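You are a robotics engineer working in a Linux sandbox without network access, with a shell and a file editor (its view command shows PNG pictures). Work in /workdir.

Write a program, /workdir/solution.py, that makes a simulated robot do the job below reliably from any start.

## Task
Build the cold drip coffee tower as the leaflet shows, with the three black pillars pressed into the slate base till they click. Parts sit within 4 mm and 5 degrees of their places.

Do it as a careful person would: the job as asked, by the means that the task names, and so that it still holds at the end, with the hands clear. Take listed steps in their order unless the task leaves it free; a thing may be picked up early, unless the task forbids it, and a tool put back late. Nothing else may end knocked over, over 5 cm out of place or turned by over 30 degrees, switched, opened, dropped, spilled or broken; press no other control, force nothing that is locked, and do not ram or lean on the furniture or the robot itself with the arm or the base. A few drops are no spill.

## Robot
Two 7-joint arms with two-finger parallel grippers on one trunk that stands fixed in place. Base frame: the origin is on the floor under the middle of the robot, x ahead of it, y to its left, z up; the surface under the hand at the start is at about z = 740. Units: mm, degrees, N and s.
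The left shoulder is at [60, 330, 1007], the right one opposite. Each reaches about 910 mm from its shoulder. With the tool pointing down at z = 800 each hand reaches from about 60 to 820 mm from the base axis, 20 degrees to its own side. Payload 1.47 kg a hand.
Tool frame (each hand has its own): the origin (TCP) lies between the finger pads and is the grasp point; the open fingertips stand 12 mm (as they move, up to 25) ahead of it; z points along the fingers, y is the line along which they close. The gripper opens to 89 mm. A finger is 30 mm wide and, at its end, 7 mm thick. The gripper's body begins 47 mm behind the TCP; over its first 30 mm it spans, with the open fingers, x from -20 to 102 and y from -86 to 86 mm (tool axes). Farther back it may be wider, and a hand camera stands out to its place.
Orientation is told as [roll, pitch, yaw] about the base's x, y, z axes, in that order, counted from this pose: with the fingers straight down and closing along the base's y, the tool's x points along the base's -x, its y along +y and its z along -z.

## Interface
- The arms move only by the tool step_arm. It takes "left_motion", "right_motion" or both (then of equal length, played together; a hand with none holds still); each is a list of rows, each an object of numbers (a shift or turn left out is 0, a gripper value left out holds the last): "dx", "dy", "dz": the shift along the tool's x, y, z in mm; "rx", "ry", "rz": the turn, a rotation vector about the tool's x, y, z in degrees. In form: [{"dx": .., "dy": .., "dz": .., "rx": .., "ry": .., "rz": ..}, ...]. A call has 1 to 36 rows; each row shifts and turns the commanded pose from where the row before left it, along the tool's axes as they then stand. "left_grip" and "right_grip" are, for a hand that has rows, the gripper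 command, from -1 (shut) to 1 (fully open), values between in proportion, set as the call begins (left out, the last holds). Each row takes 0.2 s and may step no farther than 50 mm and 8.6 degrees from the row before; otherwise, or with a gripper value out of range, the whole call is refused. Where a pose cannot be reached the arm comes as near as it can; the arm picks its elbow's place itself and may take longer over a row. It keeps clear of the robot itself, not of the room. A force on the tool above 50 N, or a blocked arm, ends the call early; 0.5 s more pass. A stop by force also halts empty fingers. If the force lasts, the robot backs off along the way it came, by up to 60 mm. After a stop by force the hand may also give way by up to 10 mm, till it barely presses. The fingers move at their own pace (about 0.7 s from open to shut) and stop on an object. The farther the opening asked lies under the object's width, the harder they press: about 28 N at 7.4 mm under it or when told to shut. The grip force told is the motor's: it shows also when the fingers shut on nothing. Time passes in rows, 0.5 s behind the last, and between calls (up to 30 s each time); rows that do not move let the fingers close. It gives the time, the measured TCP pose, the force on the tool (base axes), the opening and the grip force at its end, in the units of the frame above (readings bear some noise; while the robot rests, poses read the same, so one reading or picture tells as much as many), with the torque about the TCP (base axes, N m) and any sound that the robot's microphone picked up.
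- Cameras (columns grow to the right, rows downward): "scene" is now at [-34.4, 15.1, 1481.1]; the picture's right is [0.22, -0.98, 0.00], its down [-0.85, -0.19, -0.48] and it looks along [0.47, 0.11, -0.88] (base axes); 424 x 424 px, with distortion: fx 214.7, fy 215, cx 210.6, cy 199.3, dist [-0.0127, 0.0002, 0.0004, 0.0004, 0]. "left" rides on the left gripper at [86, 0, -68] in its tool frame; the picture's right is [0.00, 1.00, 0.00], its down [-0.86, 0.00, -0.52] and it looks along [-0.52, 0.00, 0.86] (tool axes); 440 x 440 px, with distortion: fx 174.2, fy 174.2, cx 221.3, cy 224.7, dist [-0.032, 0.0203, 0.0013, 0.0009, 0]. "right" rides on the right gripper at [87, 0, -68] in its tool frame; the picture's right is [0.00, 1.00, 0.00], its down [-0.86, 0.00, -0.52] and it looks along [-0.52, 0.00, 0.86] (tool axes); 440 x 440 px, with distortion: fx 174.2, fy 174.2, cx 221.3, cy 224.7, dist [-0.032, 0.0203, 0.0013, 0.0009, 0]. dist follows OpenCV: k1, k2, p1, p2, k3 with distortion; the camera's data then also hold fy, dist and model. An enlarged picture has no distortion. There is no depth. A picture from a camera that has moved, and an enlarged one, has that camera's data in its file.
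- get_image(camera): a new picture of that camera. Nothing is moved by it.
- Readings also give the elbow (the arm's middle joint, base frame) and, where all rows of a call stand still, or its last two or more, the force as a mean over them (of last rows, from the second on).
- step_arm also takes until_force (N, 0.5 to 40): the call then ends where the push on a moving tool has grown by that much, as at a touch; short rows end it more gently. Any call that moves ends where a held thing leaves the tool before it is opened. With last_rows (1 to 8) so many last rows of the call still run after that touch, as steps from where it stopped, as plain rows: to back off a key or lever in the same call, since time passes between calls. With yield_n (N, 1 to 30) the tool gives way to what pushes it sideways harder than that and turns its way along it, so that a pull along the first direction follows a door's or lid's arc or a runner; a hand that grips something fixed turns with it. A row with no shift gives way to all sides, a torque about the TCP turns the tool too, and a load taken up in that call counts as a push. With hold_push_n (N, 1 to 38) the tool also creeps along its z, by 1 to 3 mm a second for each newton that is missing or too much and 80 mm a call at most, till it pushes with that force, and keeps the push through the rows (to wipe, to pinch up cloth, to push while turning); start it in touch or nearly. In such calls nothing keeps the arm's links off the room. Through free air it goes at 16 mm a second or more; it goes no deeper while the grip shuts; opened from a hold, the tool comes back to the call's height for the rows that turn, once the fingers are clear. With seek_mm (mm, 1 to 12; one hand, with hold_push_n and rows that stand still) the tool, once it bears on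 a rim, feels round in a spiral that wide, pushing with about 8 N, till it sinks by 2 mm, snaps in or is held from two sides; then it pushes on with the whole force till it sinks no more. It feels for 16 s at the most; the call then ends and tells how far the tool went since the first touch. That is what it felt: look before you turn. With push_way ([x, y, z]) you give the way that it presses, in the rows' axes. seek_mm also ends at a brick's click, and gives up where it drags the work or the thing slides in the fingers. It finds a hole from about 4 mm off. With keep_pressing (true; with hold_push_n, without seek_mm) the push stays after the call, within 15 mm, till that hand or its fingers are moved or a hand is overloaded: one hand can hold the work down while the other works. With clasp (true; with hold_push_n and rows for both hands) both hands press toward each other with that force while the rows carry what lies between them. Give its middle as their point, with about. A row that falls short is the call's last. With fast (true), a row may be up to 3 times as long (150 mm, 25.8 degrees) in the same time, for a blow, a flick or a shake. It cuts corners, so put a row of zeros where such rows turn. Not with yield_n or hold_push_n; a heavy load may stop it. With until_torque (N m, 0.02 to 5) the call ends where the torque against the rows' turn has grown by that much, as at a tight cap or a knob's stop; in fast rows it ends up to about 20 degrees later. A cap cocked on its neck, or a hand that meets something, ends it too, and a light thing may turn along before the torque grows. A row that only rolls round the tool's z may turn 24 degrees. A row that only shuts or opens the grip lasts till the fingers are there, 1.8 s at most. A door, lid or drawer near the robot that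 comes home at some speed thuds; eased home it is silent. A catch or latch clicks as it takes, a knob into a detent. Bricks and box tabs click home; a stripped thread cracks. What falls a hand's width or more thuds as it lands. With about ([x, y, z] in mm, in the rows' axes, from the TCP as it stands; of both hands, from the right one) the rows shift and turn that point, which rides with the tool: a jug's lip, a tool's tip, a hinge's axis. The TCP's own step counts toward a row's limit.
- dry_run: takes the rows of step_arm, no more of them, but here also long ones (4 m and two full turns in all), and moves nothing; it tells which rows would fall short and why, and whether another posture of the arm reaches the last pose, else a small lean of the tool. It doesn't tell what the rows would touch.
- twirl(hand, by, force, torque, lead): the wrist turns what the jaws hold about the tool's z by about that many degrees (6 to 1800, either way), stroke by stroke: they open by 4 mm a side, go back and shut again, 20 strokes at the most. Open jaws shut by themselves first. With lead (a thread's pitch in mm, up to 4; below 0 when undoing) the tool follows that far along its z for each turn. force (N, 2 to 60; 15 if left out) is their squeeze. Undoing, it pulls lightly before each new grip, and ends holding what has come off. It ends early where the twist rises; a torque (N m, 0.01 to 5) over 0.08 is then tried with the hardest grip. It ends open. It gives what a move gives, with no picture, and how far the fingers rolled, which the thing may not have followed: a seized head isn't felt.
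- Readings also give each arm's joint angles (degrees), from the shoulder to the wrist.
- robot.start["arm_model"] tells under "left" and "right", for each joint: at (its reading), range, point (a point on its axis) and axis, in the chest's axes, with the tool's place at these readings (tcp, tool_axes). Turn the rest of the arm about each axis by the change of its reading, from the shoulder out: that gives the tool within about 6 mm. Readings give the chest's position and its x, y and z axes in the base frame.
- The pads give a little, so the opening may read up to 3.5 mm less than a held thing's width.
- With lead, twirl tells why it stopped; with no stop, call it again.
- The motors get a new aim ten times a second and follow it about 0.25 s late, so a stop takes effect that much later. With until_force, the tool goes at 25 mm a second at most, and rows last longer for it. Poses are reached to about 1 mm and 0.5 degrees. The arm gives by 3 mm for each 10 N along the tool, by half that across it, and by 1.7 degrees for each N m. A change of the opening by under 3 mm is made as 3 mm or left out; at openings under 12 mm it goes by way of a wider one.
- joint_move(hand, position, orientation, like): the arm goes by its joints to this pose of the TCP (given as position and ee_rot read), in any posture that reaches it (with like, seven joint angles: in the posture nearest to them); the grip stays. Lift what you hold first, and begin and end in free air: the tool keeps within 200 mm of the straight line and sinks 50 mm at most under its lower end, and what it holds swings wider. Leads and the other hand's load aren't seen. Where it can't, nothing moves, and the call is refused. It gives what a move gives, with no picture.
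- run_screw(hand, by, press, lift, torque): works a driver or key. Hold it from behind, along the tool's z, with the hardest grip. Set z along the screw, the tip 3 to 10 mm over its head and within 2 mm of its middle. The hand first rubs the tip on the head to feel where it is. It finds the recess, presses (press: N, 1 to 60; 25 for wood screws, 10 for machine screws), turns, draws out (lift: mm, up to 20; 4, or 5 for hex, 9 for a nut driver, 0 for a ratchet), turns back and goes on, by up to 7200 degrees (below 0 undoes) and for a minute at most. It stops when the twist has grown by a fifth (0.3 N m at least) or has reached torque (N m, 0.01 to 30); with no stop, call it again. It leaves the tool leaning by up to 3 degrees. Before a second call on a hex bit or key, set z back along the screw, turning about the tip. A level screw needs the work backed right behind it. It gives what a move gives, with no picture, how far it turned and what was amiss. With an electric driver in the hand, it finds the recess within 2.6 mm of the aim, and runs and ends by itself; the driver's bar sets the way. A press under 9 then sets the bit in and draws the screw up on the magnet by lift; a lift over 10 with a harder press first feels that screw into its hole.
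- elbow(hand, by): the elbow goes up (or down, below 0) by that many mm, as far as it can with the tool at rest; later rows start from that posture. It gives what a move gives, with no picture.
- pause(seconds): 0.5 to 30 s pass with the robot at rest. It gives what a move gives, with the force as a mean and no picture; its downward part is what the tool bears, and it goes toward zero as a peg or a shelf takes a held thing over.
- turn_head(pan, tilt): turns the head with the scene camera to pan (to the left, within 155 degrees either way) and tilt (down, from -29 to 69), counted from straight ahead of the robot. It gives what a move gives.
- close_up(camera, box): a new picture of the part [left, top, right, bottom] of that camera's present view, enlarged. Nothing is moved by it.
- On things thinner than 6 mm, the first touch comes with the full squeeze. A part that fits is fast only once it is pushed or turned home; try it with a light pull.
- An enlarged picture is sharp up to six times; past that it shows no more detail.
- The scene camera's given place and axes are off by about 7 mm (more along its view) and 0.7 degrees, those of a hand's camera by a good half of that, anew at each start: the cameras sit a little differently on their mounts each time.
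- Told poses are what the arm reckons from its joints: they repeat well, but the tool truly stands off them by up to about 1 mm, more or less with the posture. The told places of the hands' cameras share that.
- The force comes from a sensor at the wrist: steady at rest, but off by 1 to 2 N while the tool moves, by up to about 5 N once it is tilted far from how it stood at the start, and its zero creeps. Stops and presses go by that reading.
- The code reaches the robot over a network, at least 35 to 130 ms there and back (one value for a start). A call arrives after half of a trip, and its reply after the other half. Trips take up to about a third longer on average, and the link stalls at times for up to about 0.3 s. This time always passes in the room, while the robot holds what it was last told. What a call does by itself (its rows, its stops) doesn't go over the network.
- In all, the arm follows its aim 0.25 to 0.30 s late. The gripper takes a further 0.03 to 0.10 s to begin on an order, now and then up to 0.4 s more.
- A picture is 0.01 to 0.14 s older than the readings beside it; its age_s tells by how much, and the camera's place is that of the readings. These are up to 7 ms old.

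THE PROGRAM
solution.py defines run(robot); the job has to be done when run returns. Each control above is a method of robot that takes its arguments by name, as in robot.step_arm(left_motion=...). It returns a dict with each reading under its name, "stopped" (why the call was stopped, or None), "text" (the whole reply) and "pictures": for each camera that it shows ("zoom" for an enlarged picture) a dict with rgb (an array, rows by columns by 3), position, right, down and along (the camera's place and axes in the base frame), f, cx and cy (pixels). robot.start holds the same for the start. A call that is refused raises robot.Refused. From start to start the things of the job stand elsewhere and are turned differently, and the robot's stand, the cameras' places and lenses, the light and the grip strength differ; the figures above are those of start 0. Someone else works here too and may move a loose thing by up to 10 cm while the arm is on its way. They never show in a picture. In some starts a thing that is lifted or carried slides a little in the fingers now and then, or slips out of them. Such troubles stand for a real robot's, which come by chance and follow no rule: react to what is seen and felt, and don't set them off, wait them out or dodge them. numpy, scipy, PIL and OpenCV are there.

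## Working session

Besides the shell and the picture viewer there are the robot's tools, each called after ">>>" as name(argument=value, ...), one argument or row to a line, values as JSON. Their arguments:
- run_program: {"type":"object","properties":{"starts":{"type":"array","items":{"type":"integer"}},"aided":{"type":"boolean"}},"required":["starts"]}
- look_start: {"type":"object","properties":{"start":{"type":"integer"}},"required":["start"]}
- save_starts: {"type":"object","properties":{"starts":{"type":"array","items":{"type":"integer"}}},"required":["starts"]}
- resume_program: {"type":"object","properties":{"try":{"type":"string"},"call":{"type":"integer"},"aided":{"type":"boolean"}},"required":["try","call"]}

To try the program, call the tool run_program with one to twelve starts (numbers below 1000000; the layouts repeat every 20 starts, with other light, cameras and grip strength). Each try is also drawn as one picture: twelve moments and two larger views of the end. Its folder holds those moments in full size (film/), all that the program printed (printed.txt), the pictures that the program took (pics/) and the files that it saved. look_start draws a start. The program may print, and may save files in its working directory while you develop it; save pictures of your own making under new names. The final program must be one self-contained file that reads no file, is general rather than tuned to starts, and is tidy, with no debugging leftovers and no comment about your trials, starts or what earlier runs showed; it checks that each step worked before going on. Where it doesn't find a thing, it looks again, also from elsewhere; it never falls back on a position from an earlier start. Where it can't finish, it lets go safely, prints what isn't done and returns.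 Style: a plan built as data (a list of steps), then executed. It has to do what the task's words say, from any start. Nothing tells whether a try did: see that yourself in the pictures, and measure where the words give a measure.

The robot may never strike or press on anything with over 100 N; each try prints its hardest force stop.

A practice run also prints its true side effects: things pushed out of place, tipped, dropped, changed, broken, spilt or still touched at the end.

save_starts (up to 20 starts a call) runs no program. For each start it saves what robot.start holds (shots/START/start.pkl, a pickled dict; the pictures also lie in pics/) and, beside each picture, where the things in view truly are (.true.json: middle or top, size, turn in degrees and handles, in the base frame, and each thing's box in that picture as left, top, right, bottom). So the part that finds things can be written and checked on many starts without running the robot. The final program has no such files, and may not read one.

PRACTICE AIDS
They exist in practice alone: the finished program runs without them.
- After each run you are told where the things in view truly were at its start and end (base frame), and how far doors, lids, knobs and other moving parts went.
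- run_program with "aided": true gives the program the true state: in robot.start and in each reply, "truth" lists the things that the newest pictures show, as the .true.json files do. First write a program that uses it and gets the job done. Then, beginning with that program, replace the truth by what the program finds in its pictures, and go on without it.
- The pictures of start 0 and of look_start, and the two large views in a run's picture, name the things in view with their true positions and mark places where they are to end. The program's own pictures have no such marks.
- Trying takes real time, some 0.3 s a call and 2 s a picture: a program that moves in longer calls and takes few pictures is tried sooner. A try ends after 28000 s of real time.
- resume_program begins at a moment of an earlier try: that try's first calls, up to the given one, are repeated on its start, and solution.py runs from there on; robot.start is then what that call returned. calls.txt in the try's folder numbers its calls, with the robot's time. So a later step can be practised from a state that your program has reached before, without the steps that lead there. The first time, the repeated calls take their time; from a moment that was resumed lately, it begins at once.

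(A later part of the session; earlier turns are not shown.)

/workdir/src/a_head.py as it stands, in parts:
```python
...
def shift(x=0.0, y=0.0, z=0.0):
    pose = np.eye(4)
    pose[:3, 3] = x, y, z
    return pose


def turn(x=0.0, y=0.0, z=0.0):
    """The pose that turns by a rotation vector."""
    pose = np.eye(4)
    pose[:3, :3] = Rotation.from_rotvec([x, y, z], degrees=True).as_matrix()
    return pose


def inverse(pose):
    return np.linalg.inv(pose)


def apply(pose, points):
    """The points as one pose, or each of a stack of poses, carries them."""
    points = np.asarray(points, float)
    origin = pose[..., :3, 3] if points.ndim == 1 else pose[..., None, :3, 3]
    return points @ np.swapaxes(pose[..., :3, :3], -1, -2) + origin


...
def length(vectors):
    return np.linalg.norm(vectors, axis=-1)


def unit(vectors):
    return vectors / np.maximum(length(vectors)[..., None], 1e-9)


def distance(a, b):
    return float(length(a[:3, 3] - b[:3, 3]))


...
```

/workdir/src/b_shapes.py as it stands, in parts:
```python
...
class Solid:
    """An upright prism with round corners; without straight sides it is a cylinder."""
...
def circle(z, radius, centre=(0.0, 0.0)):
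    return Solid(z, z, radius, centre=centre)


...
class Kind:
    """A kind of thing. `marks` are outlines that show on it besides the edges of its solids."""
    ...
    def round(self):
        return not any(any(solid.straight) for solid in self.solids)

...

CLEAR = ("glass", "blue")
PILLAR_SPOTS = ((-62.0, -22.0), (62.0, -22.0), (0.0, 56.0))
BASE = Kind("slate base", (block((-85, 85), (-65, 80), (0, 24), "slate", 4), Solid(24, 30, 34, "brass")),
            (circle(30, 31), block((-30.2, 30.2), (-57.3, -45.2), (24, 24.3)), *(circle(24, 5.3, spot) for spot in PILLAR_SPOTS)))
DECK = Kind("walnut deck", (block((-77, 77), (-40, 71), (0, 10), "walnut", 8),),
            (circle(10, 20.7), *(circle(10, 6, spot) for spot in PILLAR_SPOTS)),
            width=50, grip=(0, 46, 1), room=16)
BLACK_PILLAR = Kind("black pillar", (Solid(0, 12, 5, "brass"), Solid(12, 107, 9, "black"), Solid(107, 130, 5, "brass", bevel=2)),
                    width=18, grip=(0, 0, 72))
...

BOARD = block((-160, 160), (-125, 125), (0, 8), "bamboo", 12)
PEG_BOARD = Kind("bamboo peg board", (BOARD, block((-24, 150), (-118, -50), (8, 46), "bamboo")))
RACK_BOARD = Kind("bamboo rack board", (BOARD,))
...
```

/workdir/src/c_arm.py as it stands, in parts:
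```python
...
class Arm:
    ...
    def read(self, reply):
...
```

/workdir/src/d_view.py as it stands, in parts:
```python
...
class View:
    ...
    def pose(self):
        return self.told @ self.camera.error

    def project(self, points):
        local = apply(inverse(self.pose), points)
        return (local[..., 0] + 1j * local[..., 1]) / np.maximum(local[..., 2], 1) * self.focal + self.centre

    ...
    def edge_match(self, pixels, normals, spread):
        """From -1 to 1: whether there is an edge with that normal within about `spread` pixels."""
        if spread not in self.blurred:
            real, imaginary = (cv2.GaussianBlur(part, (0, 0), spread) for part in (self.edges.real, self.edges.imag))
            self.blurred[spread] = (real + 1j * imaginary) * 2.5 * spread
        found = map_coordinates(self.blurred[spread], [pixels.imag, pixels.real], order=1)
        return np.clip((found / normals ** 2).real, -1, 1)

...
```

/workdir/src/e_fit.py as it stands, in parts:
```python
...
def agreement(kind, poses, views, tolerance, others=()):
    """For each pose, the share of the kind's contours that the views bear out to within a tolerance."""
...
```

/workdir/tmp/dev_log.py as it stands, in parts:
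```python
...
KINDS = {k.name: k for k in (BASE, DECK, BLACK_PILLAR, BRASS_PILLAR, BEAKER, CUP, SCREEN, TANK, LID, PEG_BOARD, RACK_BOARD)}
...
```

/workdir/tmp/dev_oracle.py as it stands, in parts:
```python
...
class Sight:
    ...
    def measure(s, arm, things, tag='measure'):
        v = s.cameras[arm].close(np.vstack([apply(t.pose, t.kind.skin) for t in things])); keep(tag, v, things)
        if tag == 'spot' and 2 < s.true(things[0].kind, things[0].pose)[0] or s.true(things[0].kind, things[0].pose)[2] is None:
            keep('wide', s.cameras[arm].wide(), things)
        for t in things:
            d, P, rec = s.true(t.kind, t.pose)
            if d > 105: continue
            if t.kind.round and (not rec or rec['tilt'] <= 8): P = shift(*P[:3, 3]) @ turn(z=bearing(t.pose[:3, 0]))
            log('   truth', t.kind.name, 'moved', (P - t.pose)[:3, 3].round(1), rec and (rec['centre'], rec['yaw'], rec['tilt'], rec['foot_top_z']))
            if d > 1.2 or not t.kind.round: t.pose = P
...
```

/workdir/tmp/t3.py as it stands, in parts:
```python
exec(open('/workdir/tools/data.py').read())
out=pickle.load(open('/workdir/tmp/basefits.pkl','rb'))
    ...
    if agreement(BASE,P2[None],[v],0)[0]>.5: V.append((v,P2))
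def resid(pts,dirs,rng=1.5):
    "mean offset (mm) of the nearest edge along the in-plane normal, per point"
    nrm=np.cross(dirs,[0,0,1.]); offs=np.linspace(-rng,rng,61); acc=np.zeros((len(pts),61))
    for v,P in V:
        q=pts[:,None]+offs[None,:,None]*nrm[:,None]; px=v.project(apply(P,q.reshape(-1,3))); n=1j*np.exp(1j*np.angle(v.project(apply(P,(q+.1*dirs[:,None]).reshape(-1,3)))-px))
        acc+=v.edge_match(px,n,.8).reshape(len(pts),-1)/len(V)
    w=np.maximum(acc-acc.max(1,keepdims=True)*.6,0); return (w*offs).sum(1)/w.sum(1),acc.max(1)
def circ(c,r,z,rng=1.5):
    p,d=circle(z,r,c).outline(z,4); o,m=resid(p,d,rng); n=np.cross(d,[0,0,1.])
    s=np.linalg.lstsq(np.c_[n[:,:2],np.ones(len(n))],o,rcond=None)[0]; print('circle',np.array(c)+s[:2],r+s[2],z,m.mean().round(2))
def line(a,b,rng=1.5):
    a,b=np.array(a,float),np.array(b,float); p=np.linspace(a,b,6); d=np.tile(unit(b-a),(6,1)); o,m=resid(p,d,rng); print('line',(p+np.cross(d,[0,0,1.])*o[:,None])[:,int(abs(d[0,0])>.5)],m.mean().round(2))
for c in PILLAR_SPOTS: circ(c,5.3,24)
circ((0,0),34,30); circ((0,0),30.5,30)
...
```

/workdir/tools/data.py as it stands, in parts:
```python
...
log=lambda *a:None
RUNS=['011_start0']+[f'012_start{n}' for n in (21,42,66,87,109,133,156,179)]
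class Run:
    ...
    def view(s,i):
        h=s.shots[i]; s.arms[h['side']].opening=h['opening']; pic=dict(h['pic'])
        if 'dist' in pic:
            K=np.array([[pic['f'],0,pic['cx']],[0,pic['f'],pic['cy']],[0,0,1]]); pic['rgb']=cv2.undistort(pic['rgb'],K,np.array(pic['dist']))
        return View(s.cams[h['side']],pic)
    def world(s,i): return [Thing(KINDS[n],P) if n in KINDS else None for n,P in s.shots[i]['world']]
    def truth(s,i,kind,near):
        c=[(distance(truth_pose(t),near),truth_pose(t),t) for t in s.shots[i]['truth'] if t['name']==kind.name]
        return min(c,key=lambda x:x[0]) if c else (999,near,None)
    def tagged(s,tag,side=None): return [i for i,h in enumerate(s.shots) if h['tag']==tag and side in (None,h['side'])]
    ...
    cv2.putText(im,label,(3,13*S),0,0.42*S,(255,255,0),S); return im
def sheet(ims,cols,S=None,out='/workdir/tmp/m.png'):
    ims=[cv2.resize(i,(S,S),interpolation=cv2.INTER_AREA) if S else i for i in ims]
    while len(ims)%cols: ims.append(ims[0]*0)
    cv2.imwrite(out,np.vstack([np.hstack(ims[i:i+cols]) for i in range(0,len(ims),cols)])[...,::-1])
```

```bash
cd /workdir && cat > tmp/t5.py <<'E'
exec(open('/workdir/tools/data.py').read())
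def grid(pose,r,step):
    a=np.arange(-r,r+.01,step); return np.array([shift(x,y)@pose for x in a for y in a])
want=sys.argv[1:]; tiles=[]
S={k:[] for k in KINDS}
for name in RUNS:
    r=Run(name)
    for i,h in enumerate(r.shots):
        if h['tag'] not in ('spot','measure') or len(h['which'])!=1: continue
        W=r.world(i); t=W[h['which'][0]]
        if not t.kind.round or not any(w in t.kind.name for w in want): continue
        d,P,rec=r.truth(i,t.kind,t.pose)
        if d>4 or rec['tilt']: continue
        P=shift(*rec['centre'][:2],rec['foot_top_z'][0]); v=r.view(i)
        others=[o for o in W if o and o is not t and 'board' not in o.kind.name and distance(o.pose,P)<150 and W.index(o)!=h['load']]
        if t.kind is BLACK_PILLAR and h['tag']=='measure' and h['load'] is not None: continue
        G=grid(P,3,.5); P1=G[agreement(t.kind,G,[v],0.3,others).argmax()]
        P2=fit(t.kind,P1,[v],P,np.diag([3,3,.3,.1,.1,0]),others,reach=.6)
        head=unit((v.pose-P)[:3,3]*(1,1,0)); e=(P2-P)[:3,3]
        S[t.kind.name].append((v,P2,others,e@head,e@np.cross([0,0,1],head),agreement(t.kind,P2[None],[v],0,others)[0]))
for k,L in S.items():
    if not L: continue
    kind=KINDS[k]; a=np.array([l[3:] for l in L]); print(k,len(L),'toward cam, side, score',a.mean(0),a.std(0),'min',a[:,2].min())
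    L=sorted(L,key=lambda l:-l[5])[:max(12,len(L)//2)]
    rs=np.arange(1,kind.radius+2.5,.2); zs=np.arange(-2,kind.height+3,.2); ang=np.linspace(0,2*np.pi,36,endpoint=False)
    Z,Rr,A=np.meshgrid(zs,rs,ang,indexing='ij'); pts=np.stack([Rr*np.cos(A),Rr*np.sin(A),Z],-1).reshape(-1,3); dirs=np.stack([-np.sin(A),np.cos(A),0*A],-1).reshape(-1,3)
    acc=0
    for v,P,*_ in L:
        px=v.project(apply(P,pts)); n=1j*np.exp(1j*np.angle(v.project(apply(P,pts+.1*dirs))-px))
        acc=acc+np.maximum(v.edge_match(px,n,.8),0).reshape(Z.shape).mean(2)/len(L)
    from scipy.ndimage import maximum_filter
    pk=np.argwhere((acc==maximum_filter(acc,(11,5)))&(acc>.2)); print('  ',[(round(zs[i],1),round(rs[j],1),round(acc[i,j],2)) for i,j in pk].__repr__().replace('np.float64','').replace('(','').replace(')),',';').replace(')',''))
    im=cv2.applyColorMap(np.clip(acc*380,0,255).astype(np.uint8),cv2.COLORMAP_INFERNO)[::-1,:,::-1]; im=cv2.resize(im,None,fx=2,fy=2)
    T=np.zeros((1360,im.shape[1]+40,3),np.uint8); T[-im.shape[0]:,40:]=im
    for z in range(0,int(kind.height)+1,5): cv2.putText(T,f'{z}-',(2,1360-int((z+2)*10)+4),0,.45,(255,255,255),1)
    tiles.append(T)
cv2.imwrite('/workdir/tmp/m.png',np.hstack(tiles)[...,::-1])
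E
time python3 tmp/t5.py pillar beaker cup screen tank
```

```text
black pillar 40 toward cam, side, score [-0.55 -0.31  0.68] [0.77 0.76 0.07] min 0.447468053332803
   [11.8, 9.0, 0.35; 106.4, 9.0, 0.48; 107.6, 5.2, 0.22; 128.2, 5.0, 0.62; 130.2, 3.0, 0.64]
brass pillar 34 toward cam, side, score [-0.42  0.01  0.64] [0.42 0.54 0.07] min 0.47278181089438814
   [0.2, 9.2, 0.26; 84.6, 9.0, 0.56; 85.2, 5.0, 0.28; 97.2, 5.0, 0.68; 99.4, 2.8, 0.74]
glass beaker 18 toward cam, side, score [-0.4   0.21  0.7 ] [0.71 0.69 0.05] min 0.5831668389307681
   [0.4, 28.8, 0.38; 3.8, 27.0, 0.36; 5.2, 26.2, 0.33; 6.4, 30.0, 0.32; 8.8, 31.2, 0.31; 10.0, 27.2, 0.26; 11.4, 30.0, 0.27; 13.2, 27.2, 0.31; 15.0, 25.8, 0.2; 16.0, 28.2, 0.35; 16.4, 25.0, 0.21; 17.6, 30.6, 0.39; 18.0, 26.2, 0.23; 18.8, 23.2, 0.23; 21.0, 29.2, 0.66; 21.4, 24.2, 0.23; 24.2, 27.2, 0.43; 28.2, 25.4, 0.31; 29.4, 28.2, 0.28; 30.4, 30.8, 0.41; 30.8, 22.2, 0.22; 32.4, 22.8, 0.23; 34.2, 29.2, 0.65; 39.2, 26.6, 0.33; 42.0, 24.6, 0.21; 43.4, 31.0, 0.39; 47.0, 29.2, 0.61; 50.8, 29.8, 0.22; 52.4, 25.8, 0.26; 55.8, 24.0, 0.22; 59.4, 31.0, 0.29; 61.6, 29.4, 0.44; 63.4, 28.0, 0.35; 66.0, 26.6, 0.23; 67.2, 29.8, 0.46; 68.0, 29.0, 0.51; 68.2, 27.0, 0.33; 69.8, 26.6, 0.27]
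grounds cup 24 toward cam, side, score [-0.37  0.06  0.55] [0.7  0.62 0.06] min 0.44419048766269836
   [13.4, 25.8, 0.2; 23.8, 27.6, 0.32; 27.0, 27.0, 0.47; 27.6, 24.2, 0.37; 32.6, 23.6, 0.23; 33.2, 22.6, 0.21; 35.8, 23.2, 0.25; 36.4, 25.8, 0.26; 39.4, 25.4, 0.27; 40.2, 22.6, 0.2; 42.2, 24.2, 0.2; 42.8, 25.0, 0.25; 45.4, 23.0, 0.21; 45.6, 24.6, 0.22; 48.6, 24.2, 0.23; 49.2, 21.4, 0.49; 55.8, 20.6, 0.23; 59.2, 25.2, 0.21; 60.8, 25.0, 0.22; 65.8, 22.0, 0.39; 67.2, 24.0, 0.68]
drip screen 11 toward cam, side, score [-0.53 -0.09  0.53] [0.41 0.56 0.02] min 0.4773245187964261
   [3.0, 20.4, 0.76; 4.0, 6.2, 0.33; 23.8, 6.0, 0.49; 25.8, 4.0, 0.53]
water tank 15 toward cam, side, score [-0.13 -0.07  0.6 ] [0.39 0.57 0.1 ] min 0.3855561229901299
   [11.4, 7.8, 0.25; 13.6, 5.0, 0.55; 31.8, 29.8, 0.36; 33.2, 20.2, 0.37; 33.8, 29.0, 0.34; 34.6, 30.2, 0.46; 35.2, 20.6, 0.29; 37.8, 27.4, 0.55; 38.4, 30.4, 0.34; 40.6, 29.4, 0.23; 42.6, 29.2, 0.23; 43.0, 26.8, 0.2; 45.2, 28.2, 0.22; 92.8, 29.6, 0.22; 96.2, 28.0, 0.58; 96.2, 30.0, 0.74; 98.8, 28.4, 0.23]
tank lid 9 toward cam, side, score [-0.41  0.04  0.45] [0.3  0.57 0.06] min 0.346415200138367
   [7.6, 30.0, 0.33; 11.0, 30.0, 0.57; 13.0, 8.0, 0.25; 13.2, 28.0, 0.46; 17.0, 28.0, 0.21; 28.2, 8.0, 0.64; 31.2, 5.0, 0.68]
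real	0m52.157s
user	0m48.157s
sys	0m3.471s
```

View /workdir/tmp/m.png

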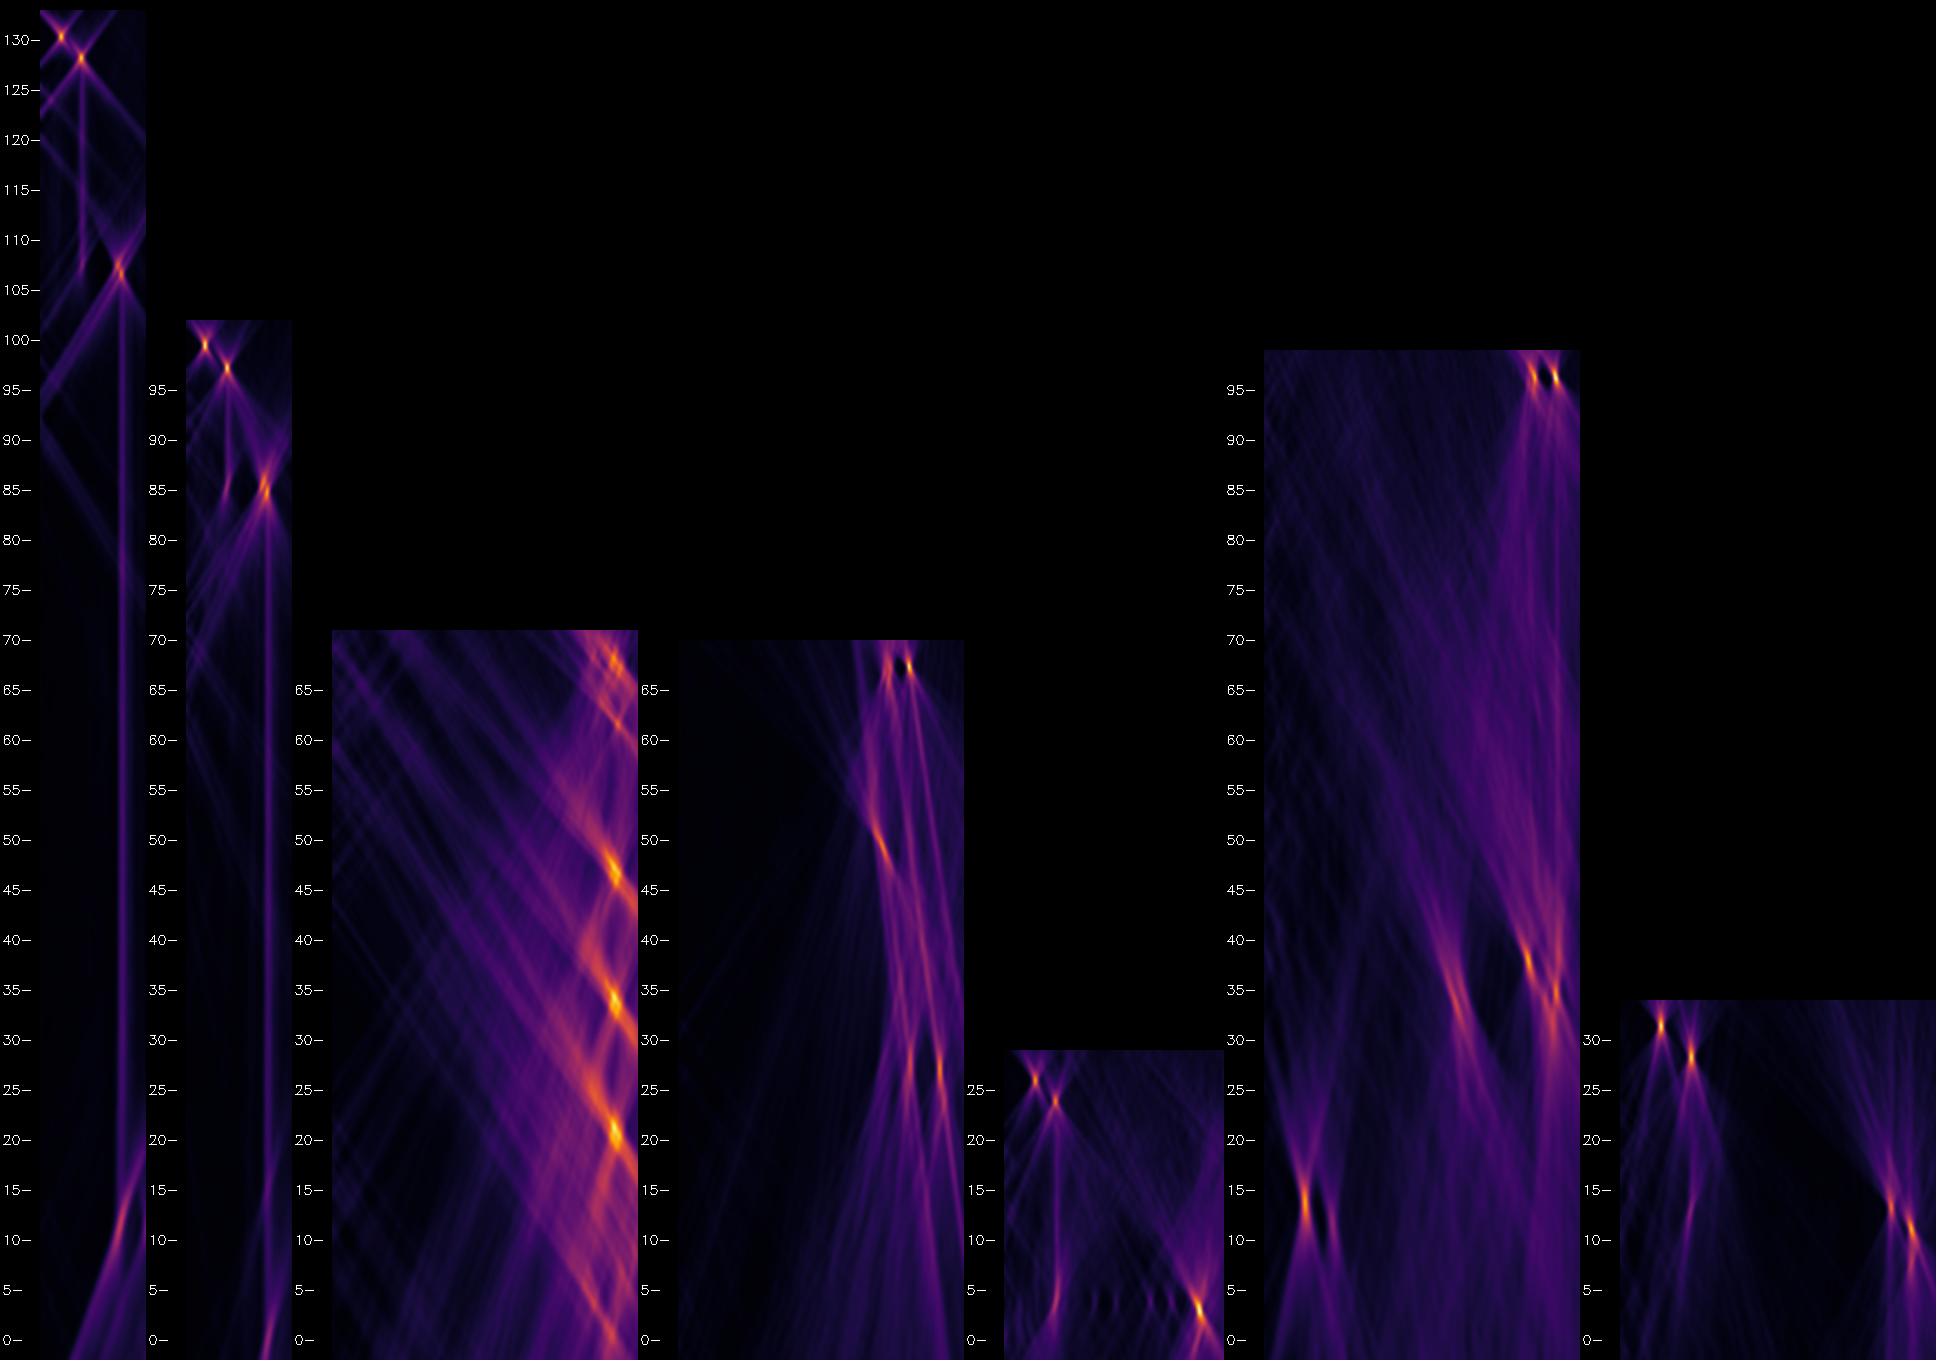

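```bash
cd /workdir && python3 - <<'E'
p='/workdir/src/b_shapes.py'
s=open(p).read()
a=s.index('BLACK_PILLAR = Kind'); b=s.index('BOARD = block')
s=s[:a]+'''BLACK_PILLAR = Kind("black pillar", (Solid(0, 12, 5, "brass"), Solid(12, 107, 9, "black", bevel=0.8),
                                     Solid(107, 130, 5, "brass", bevel=2)), width=18, grip=(0, 0, 72))
BRASS_PILLAR = Kind("brass pillar", (Solid(0, 85, 9, "brass", bevel=0.8), Solid(85, 99, 5, "brass", bevel=2)),
                    width=18, grip=(0, 0, 52))
BEAKER = Kind("glass beaker", (Solid(0, 61.5, 29, "glass"), Solid(61.5, 67.5, 29.5, "teal")),
              (circle(4, 27), circle(68, 27), *(circle(z, 29.2) for z in (21, 34, 47))), width=58, grip=(0, 0, 44), room=20)
CUP = Kind("grounds cup", (Solid(0, 22, 20, "grounds"), Solid(22, 27, 27, "brass"), Solid(27, 67, 24, "glass"),
                           Solid(27, 50, 21.4, "grounds")), (circle(67, 22),), width=48, grip=(0, 0, 44), room=20)
SCREEN = Kind("drip screen", (Solid(0, 3, 20.5, "white"), Solid(3, 26, 6, "white", bevel=2)), width=12, grip=(0, 0, 16))
TANK = Kind("water tank", (Solid(0, 14, 5, "brass"), Solid(14, 34, 20, "blue"), Solid(34, 96, 30, "blue")),
            (circle(37.5, 27.6), circle(96, 28)), width=60, grip=(0, 0, 70), room=20, foot=25)
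LID = Kind("tank lid", (Solid(0, 7, 27, "walnut"), Solid(7, 13, 30, "walnut", bevel=2), Solid(13, 31, 8, "brass", bevel=3)),
           width=16, grip=(0, 0, 17))

'''+s[b:]
s=s.replace('CLEAR = ("glass", "blue")','CLEAR = ("glass", "teal", "blue")')
open(p,'w').write(s)
E
cat > tmp/t6.py <<'E'
exec(open('/workdir/tools/data.py').read())
def grid(pose,r,step):
    a=np.arange(-r,r+.01,step); return np.array([shift(x,y)@pose@turn(z=w) for x in a for y in a for w in (-1,0,1)])
V=[]
for name in RUNS:
    r=Run(name)
    for i,h in enumerate(r.shots):
        if h['tag'] not in ('spot','measure') or len(h['which'])!=1: continue
        W=r.world(i); t=W[h['which'][0]]
        if t.kind is not DECK: continue
        d,P,rec=r.truth(i,t.kind,t.pose)
        if d>4 or rec['tilt']: continue
        v=r.view(i); G=grid(P,3,1); P1=G[agreement(DECK,G,[v],.6).argmax()]; P2=fit(DECK,P1,[v],P,np.diag([3,3,.5,.3,.3,2]),reach=1)
        s=agreement(DECK,P2[None],[v],0,[v.hand])[0]; print(name[-5:],i,h['tag'],apply(inverse(P),P2[:3,3]),round(s,2),end=' | ')
        if s>.45: V.append((v,P2))
s=open('/workdir/tmp/t3.py').read(); exec(s[s.index('def resid'):s.index('for c in PILLAR')])
print()
for c in PILLAR_SPOTS: circ(c,5.8,10)
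circ((0,0),20.7,10)
line((77,-30,10),(77,60,10)); line((-77,-30,10),(-77,60,10)); line((-65,71,10),(65,71,10)); line((-65,-40,10),(65,-40,10))
a=np.arange(-92,92,.2); X,Y=np.meshgrid(a,a+7); acc=0
for v,P in V:
    px=v.project(apply(P,np.dstack([X,Y,X*0+10]).reshape(-1,3))).reshape(X.shape)
    acc=acc+cv2.remap(np.abs(v.edges),px.real.astype('f'),px.imag.astype('f'),cv2.INTER_LINEAR)/len(V)
cv2.imwrite('/workdir/tmp/m.png',np.clip(acc*500,0,255)[::-1].astype(np.uint8))
E
python3 tmp/t6.py
```

```text
tart0 30 spot [0.23 1.1  0.56] 0.72 | tart0 33 measure [ 0.41 -0.59  0.77] 0.64 | tart0 35 measure [ 0.31 -0.07  0.21] 0.54 | tart0 54 spot [0.3  1.19 0.53] 0.73 | tart0 57 measure [0.3  0.31 0.7 ] 0.73 | tart0 59 measure [-0.15  0.8   0.21] 0.59 | art21 37 spot [-0.11 -0.39  0.47] 0.71 | art21 40 measure [0.75 0.32 0.88] 0.61 | art21 42 measure [0.5  1.   0.25] 0.52 | art66 31 spot [1.74 0.31 0.24] 0.75 | art66 34 measure [1.05 1.02 0.34] 0.67 | art66 36 measure [ 0.22 -0.21  0.26] 0.54 | art66 56 spot [ 0.92 -0.21  0.16] 0.77 | art66 59 measure [0.58 0.7  0.49] 0.77 | art66 61 measure [ 0.03 -0.92  0.3 ] 0.66 | art87 31 spot [-0.2  -1.08  0.36] 0.71 | art87 34 spot [-0.24 -1.21  0.26] 0.71 | art87 37 measure [0.99 0.5  0.22] 0.67 | art87 39 measure [-0.33 -2.12  0.18] 0.54 | rt109 31 spot [0.18 0.13 0.08] 0.7 | rt109 34 measure [0.61 0.62 0.13] 0.64 | rt109 36 measure [-0.22  0.22  0.28] 0.7 | rt109 56 spot [-0.85  0.18  0.37] 0.76 | rt109 59 measure [-0.52  1.    0.27] 0.71 | rt109 61 measure [0.07 0.15 0.14] 0.69 | rt133 31 spot [-0.31 -0.91  0.21] 0.69 | rt133 34 measure [-0.2  -1.3   0.17] 0.65 | rt133 36 measure [-0.47  0.12  0.3 ] 0.52 | rt133 56 spot [ 0.06 -1.23  0.15] 0.75 | rt133 59 measure [-0.49 -1.65  0.1 ] 0.67 | rt133 61 measure [-0.09 -0.41  0.07] 0.62 |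 rt156 31 spot [-0.51  0.19 -0.03] 0.65 | rt156 34 measure [-0.6  -0.83  0.11] 0.59 | rt156 36 measure [-0.23 -0.66  0.24] 0.54 | rt156 60 spot [0.49 0.44 0.14] 0.67 | rt179 31 spot [-0.16 -0.45  0.59] 0.72 | rt179 34 measure [-1.09 -1.35  0.68] 0.58 | rt179 36 measure [-0.58 -0.73  0.47] 0.67 | rt179 56 spot [ 0.57 -1.16  0.57] 0.69 | rt179 59 measure [-0.59 -1.62  0.7 ] 0.65 | rt179 61 measure [-0.86 -0.53  0.16] 0.61 | 
circle [-62.11 -22.07] 5.783911347077834 10 0.49
circle [ 62.1  -22.06] 5.757764124405418 10 0.3
circle [ 0.04 56.15] 5.730749690086254 10 0.55
circle [ 0.02 -0.  ] 20.715038083346375 10 0.72
line [77.14 77.16 77.2  77.12 77.11 77.17] 0.53
line [-77.14 -77.12 -77.16 -77.19 -77.21 -77.07] 0.5
line [71.21 71.15 71.19 71.16 71.17 71.11] 0.57
line [-40.12 -40.13 -40.15 -40.16 -40.14 -40.11] 0.64
```

View /workdir/tmp/m.png

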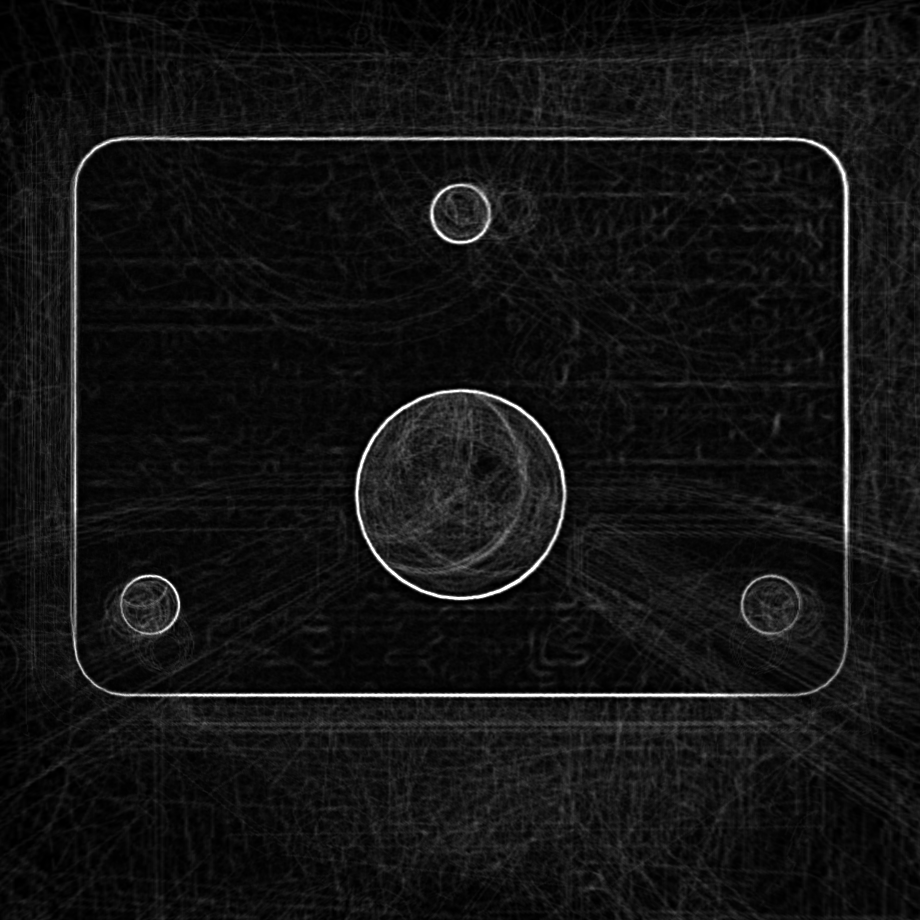

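```bash
cd /workdir && sed -i 's/(0, 10), "walnut", 8)/(0, 10), "walnut", 10)/; s/circle(10, 6, spot)/circle(10, 5.8, spot)/' src/b_shapes.py && cat > tmp/t7.py <<'E'
exec(open('/workdir/tools/data.py').read())
import collections
def ringp(r,z,n=12): a=np.linspace(0,6.283,n,endpoint=False); return np.c_[r*np.cos(a),r*np.sin(a),np.full(n,z)]
PT={'slate':(BASE,ringp(20,24)),'deck':(DECK,ringp(32,10)),'lid':(LID,ringp(20,13)),'white':(SCREEN,ringp(14,3)),'blue':(TANK,ringp(14,70)),'grounds':(CUP,ringp(10,50)),
 'black':(BLACK_PILLAR,np.c_[np.zeros((6,2)),np.linspace(25,70,6)]),'brass':(BRASS_PILLAR,np.c_[np.zeros((6,2)),np.linspace(10,55,6)]),'teal':(BEAKER,ringp(29.3,65,24)),
 'bamboo':(PEG_BOARD,np.c_[np.linspace(-140,140,9),np.full(9,60),np.full(9,8)]),'table':(PEG_BOARD,np.c_[np.linspace(-100,100,9),np.full(9,-190),np.zeros(9)]),'rackb':(RACK_BOARD,np.c_[np.linspace(-140,140,9),np.full(9,-60),np.full(9,8)])}
S=collections.defaultdict(list); ims=[]
for name in RUNS:
    r=Run(name)
    for i in r.tagged('boards')+r.tagged('parts'):
        v=r.view(i); W=r.world(r.tagged('calib')[-1])
        if r.shots[i]['tag']=='boards': ims.append(v.rgb.astype(np.uint8))
        for k,(kind,p) in PT.items():
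            for t in W:
                if t and t.kind is kind and length((t.pose-v.pose)[:2,3])<300:
                    px=v.project(apply(t.pose,p))
                    if min(px.real.min(),px.imag.min())<2 or max(px.real.max(),px.imag.max())>437: continue
                    c=np.median(v.rgb[px.imag.round().astype(int),px.real.round().astype(int)],0)+4
                    S[k].append([np.log(c[0]/c[1]),np.log(c[2]/c[1]),np.log(c[1]),*c])
for k,a in S.items():
    a=np.array(a); print(f'{k:8}',len(a),'lr',np.percentile(a[:,0],[2,50,98]),'lb',np.percentile(a[:,1],[2,50,98]),'lg',np.percentile(a[:,2],[2,50,98]),np.median(a[:,3:],0).round())
sheet(ims,6,300)
E
python3 tmp/t7.py
```

```text
slate    14 lr [-0.08 -0.02  0.05] lb [0.01 0.07 0.1 ] lg [4.08 4.27 4.36] [68. 71. 78.]
deck     54 lr [0.21 0.37 0.48] lb [-0.35 -0.26 -0.1 ] lg [3.91 4.21 4.71] [97. 68. 53.]
black    81 lr [0.11 0.24 0.34] lb [-0.63 -0.43 -0.25] lg [2.87 3.58 4.5 ] [46. 36. 22.]
rackb    27 lr [0.1  0.17 0.24] lb [-0.43 -0.34 -0.24] lg [4.67 5.06 5.21] [184. 157. 115.]
lid      26 lr [0.26 0.31 0.42] lb [-0.32 -0.18 -0.12] lg [4.1  4.43 4.68] [116.  84.  70.]
white    26 lr [0.01 0.02 0.07] lb [-0.08 -0.03 -0.  ] lg [5.12 5.37 5.49] [220. 214. 206.]
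blue     27 lr [-0.28 -0.2  -0.11] lb [-0.03  0.1   0.19] lg [4.17 4.38 4.68] [67. 80. 88.]
grounds  27 lr [0.24 0.3  0.38] lb [-0.28 -0.15 -0.1 ] lg [3.2  3.54 3.86] [47. 34. 29.]
teal     25 lr [-0.2  -0.02  0.1 ] lb [-0.34 -0.17 -0.09] lg [4.22 4.53 4.97] [90. 92. 76.]
bamboo   27 lr [0.1  0.15 0.19] lb [-0.41 -0.34 -0.27] lg [4.98 5.15 5.29] [202. 172. 124.]
table    27 lr [0.13 0.18 0.23] lb [-0.21 -0.14 -0.08] lg [4.05 4.3  4.66] [89. 74. 63.]
brass    68 lr [0.33 0.43 0.49] lb [-0.92 -0.83 -0.61] lg [4.09 4.42 4.66] [127.  83.  37.]
```

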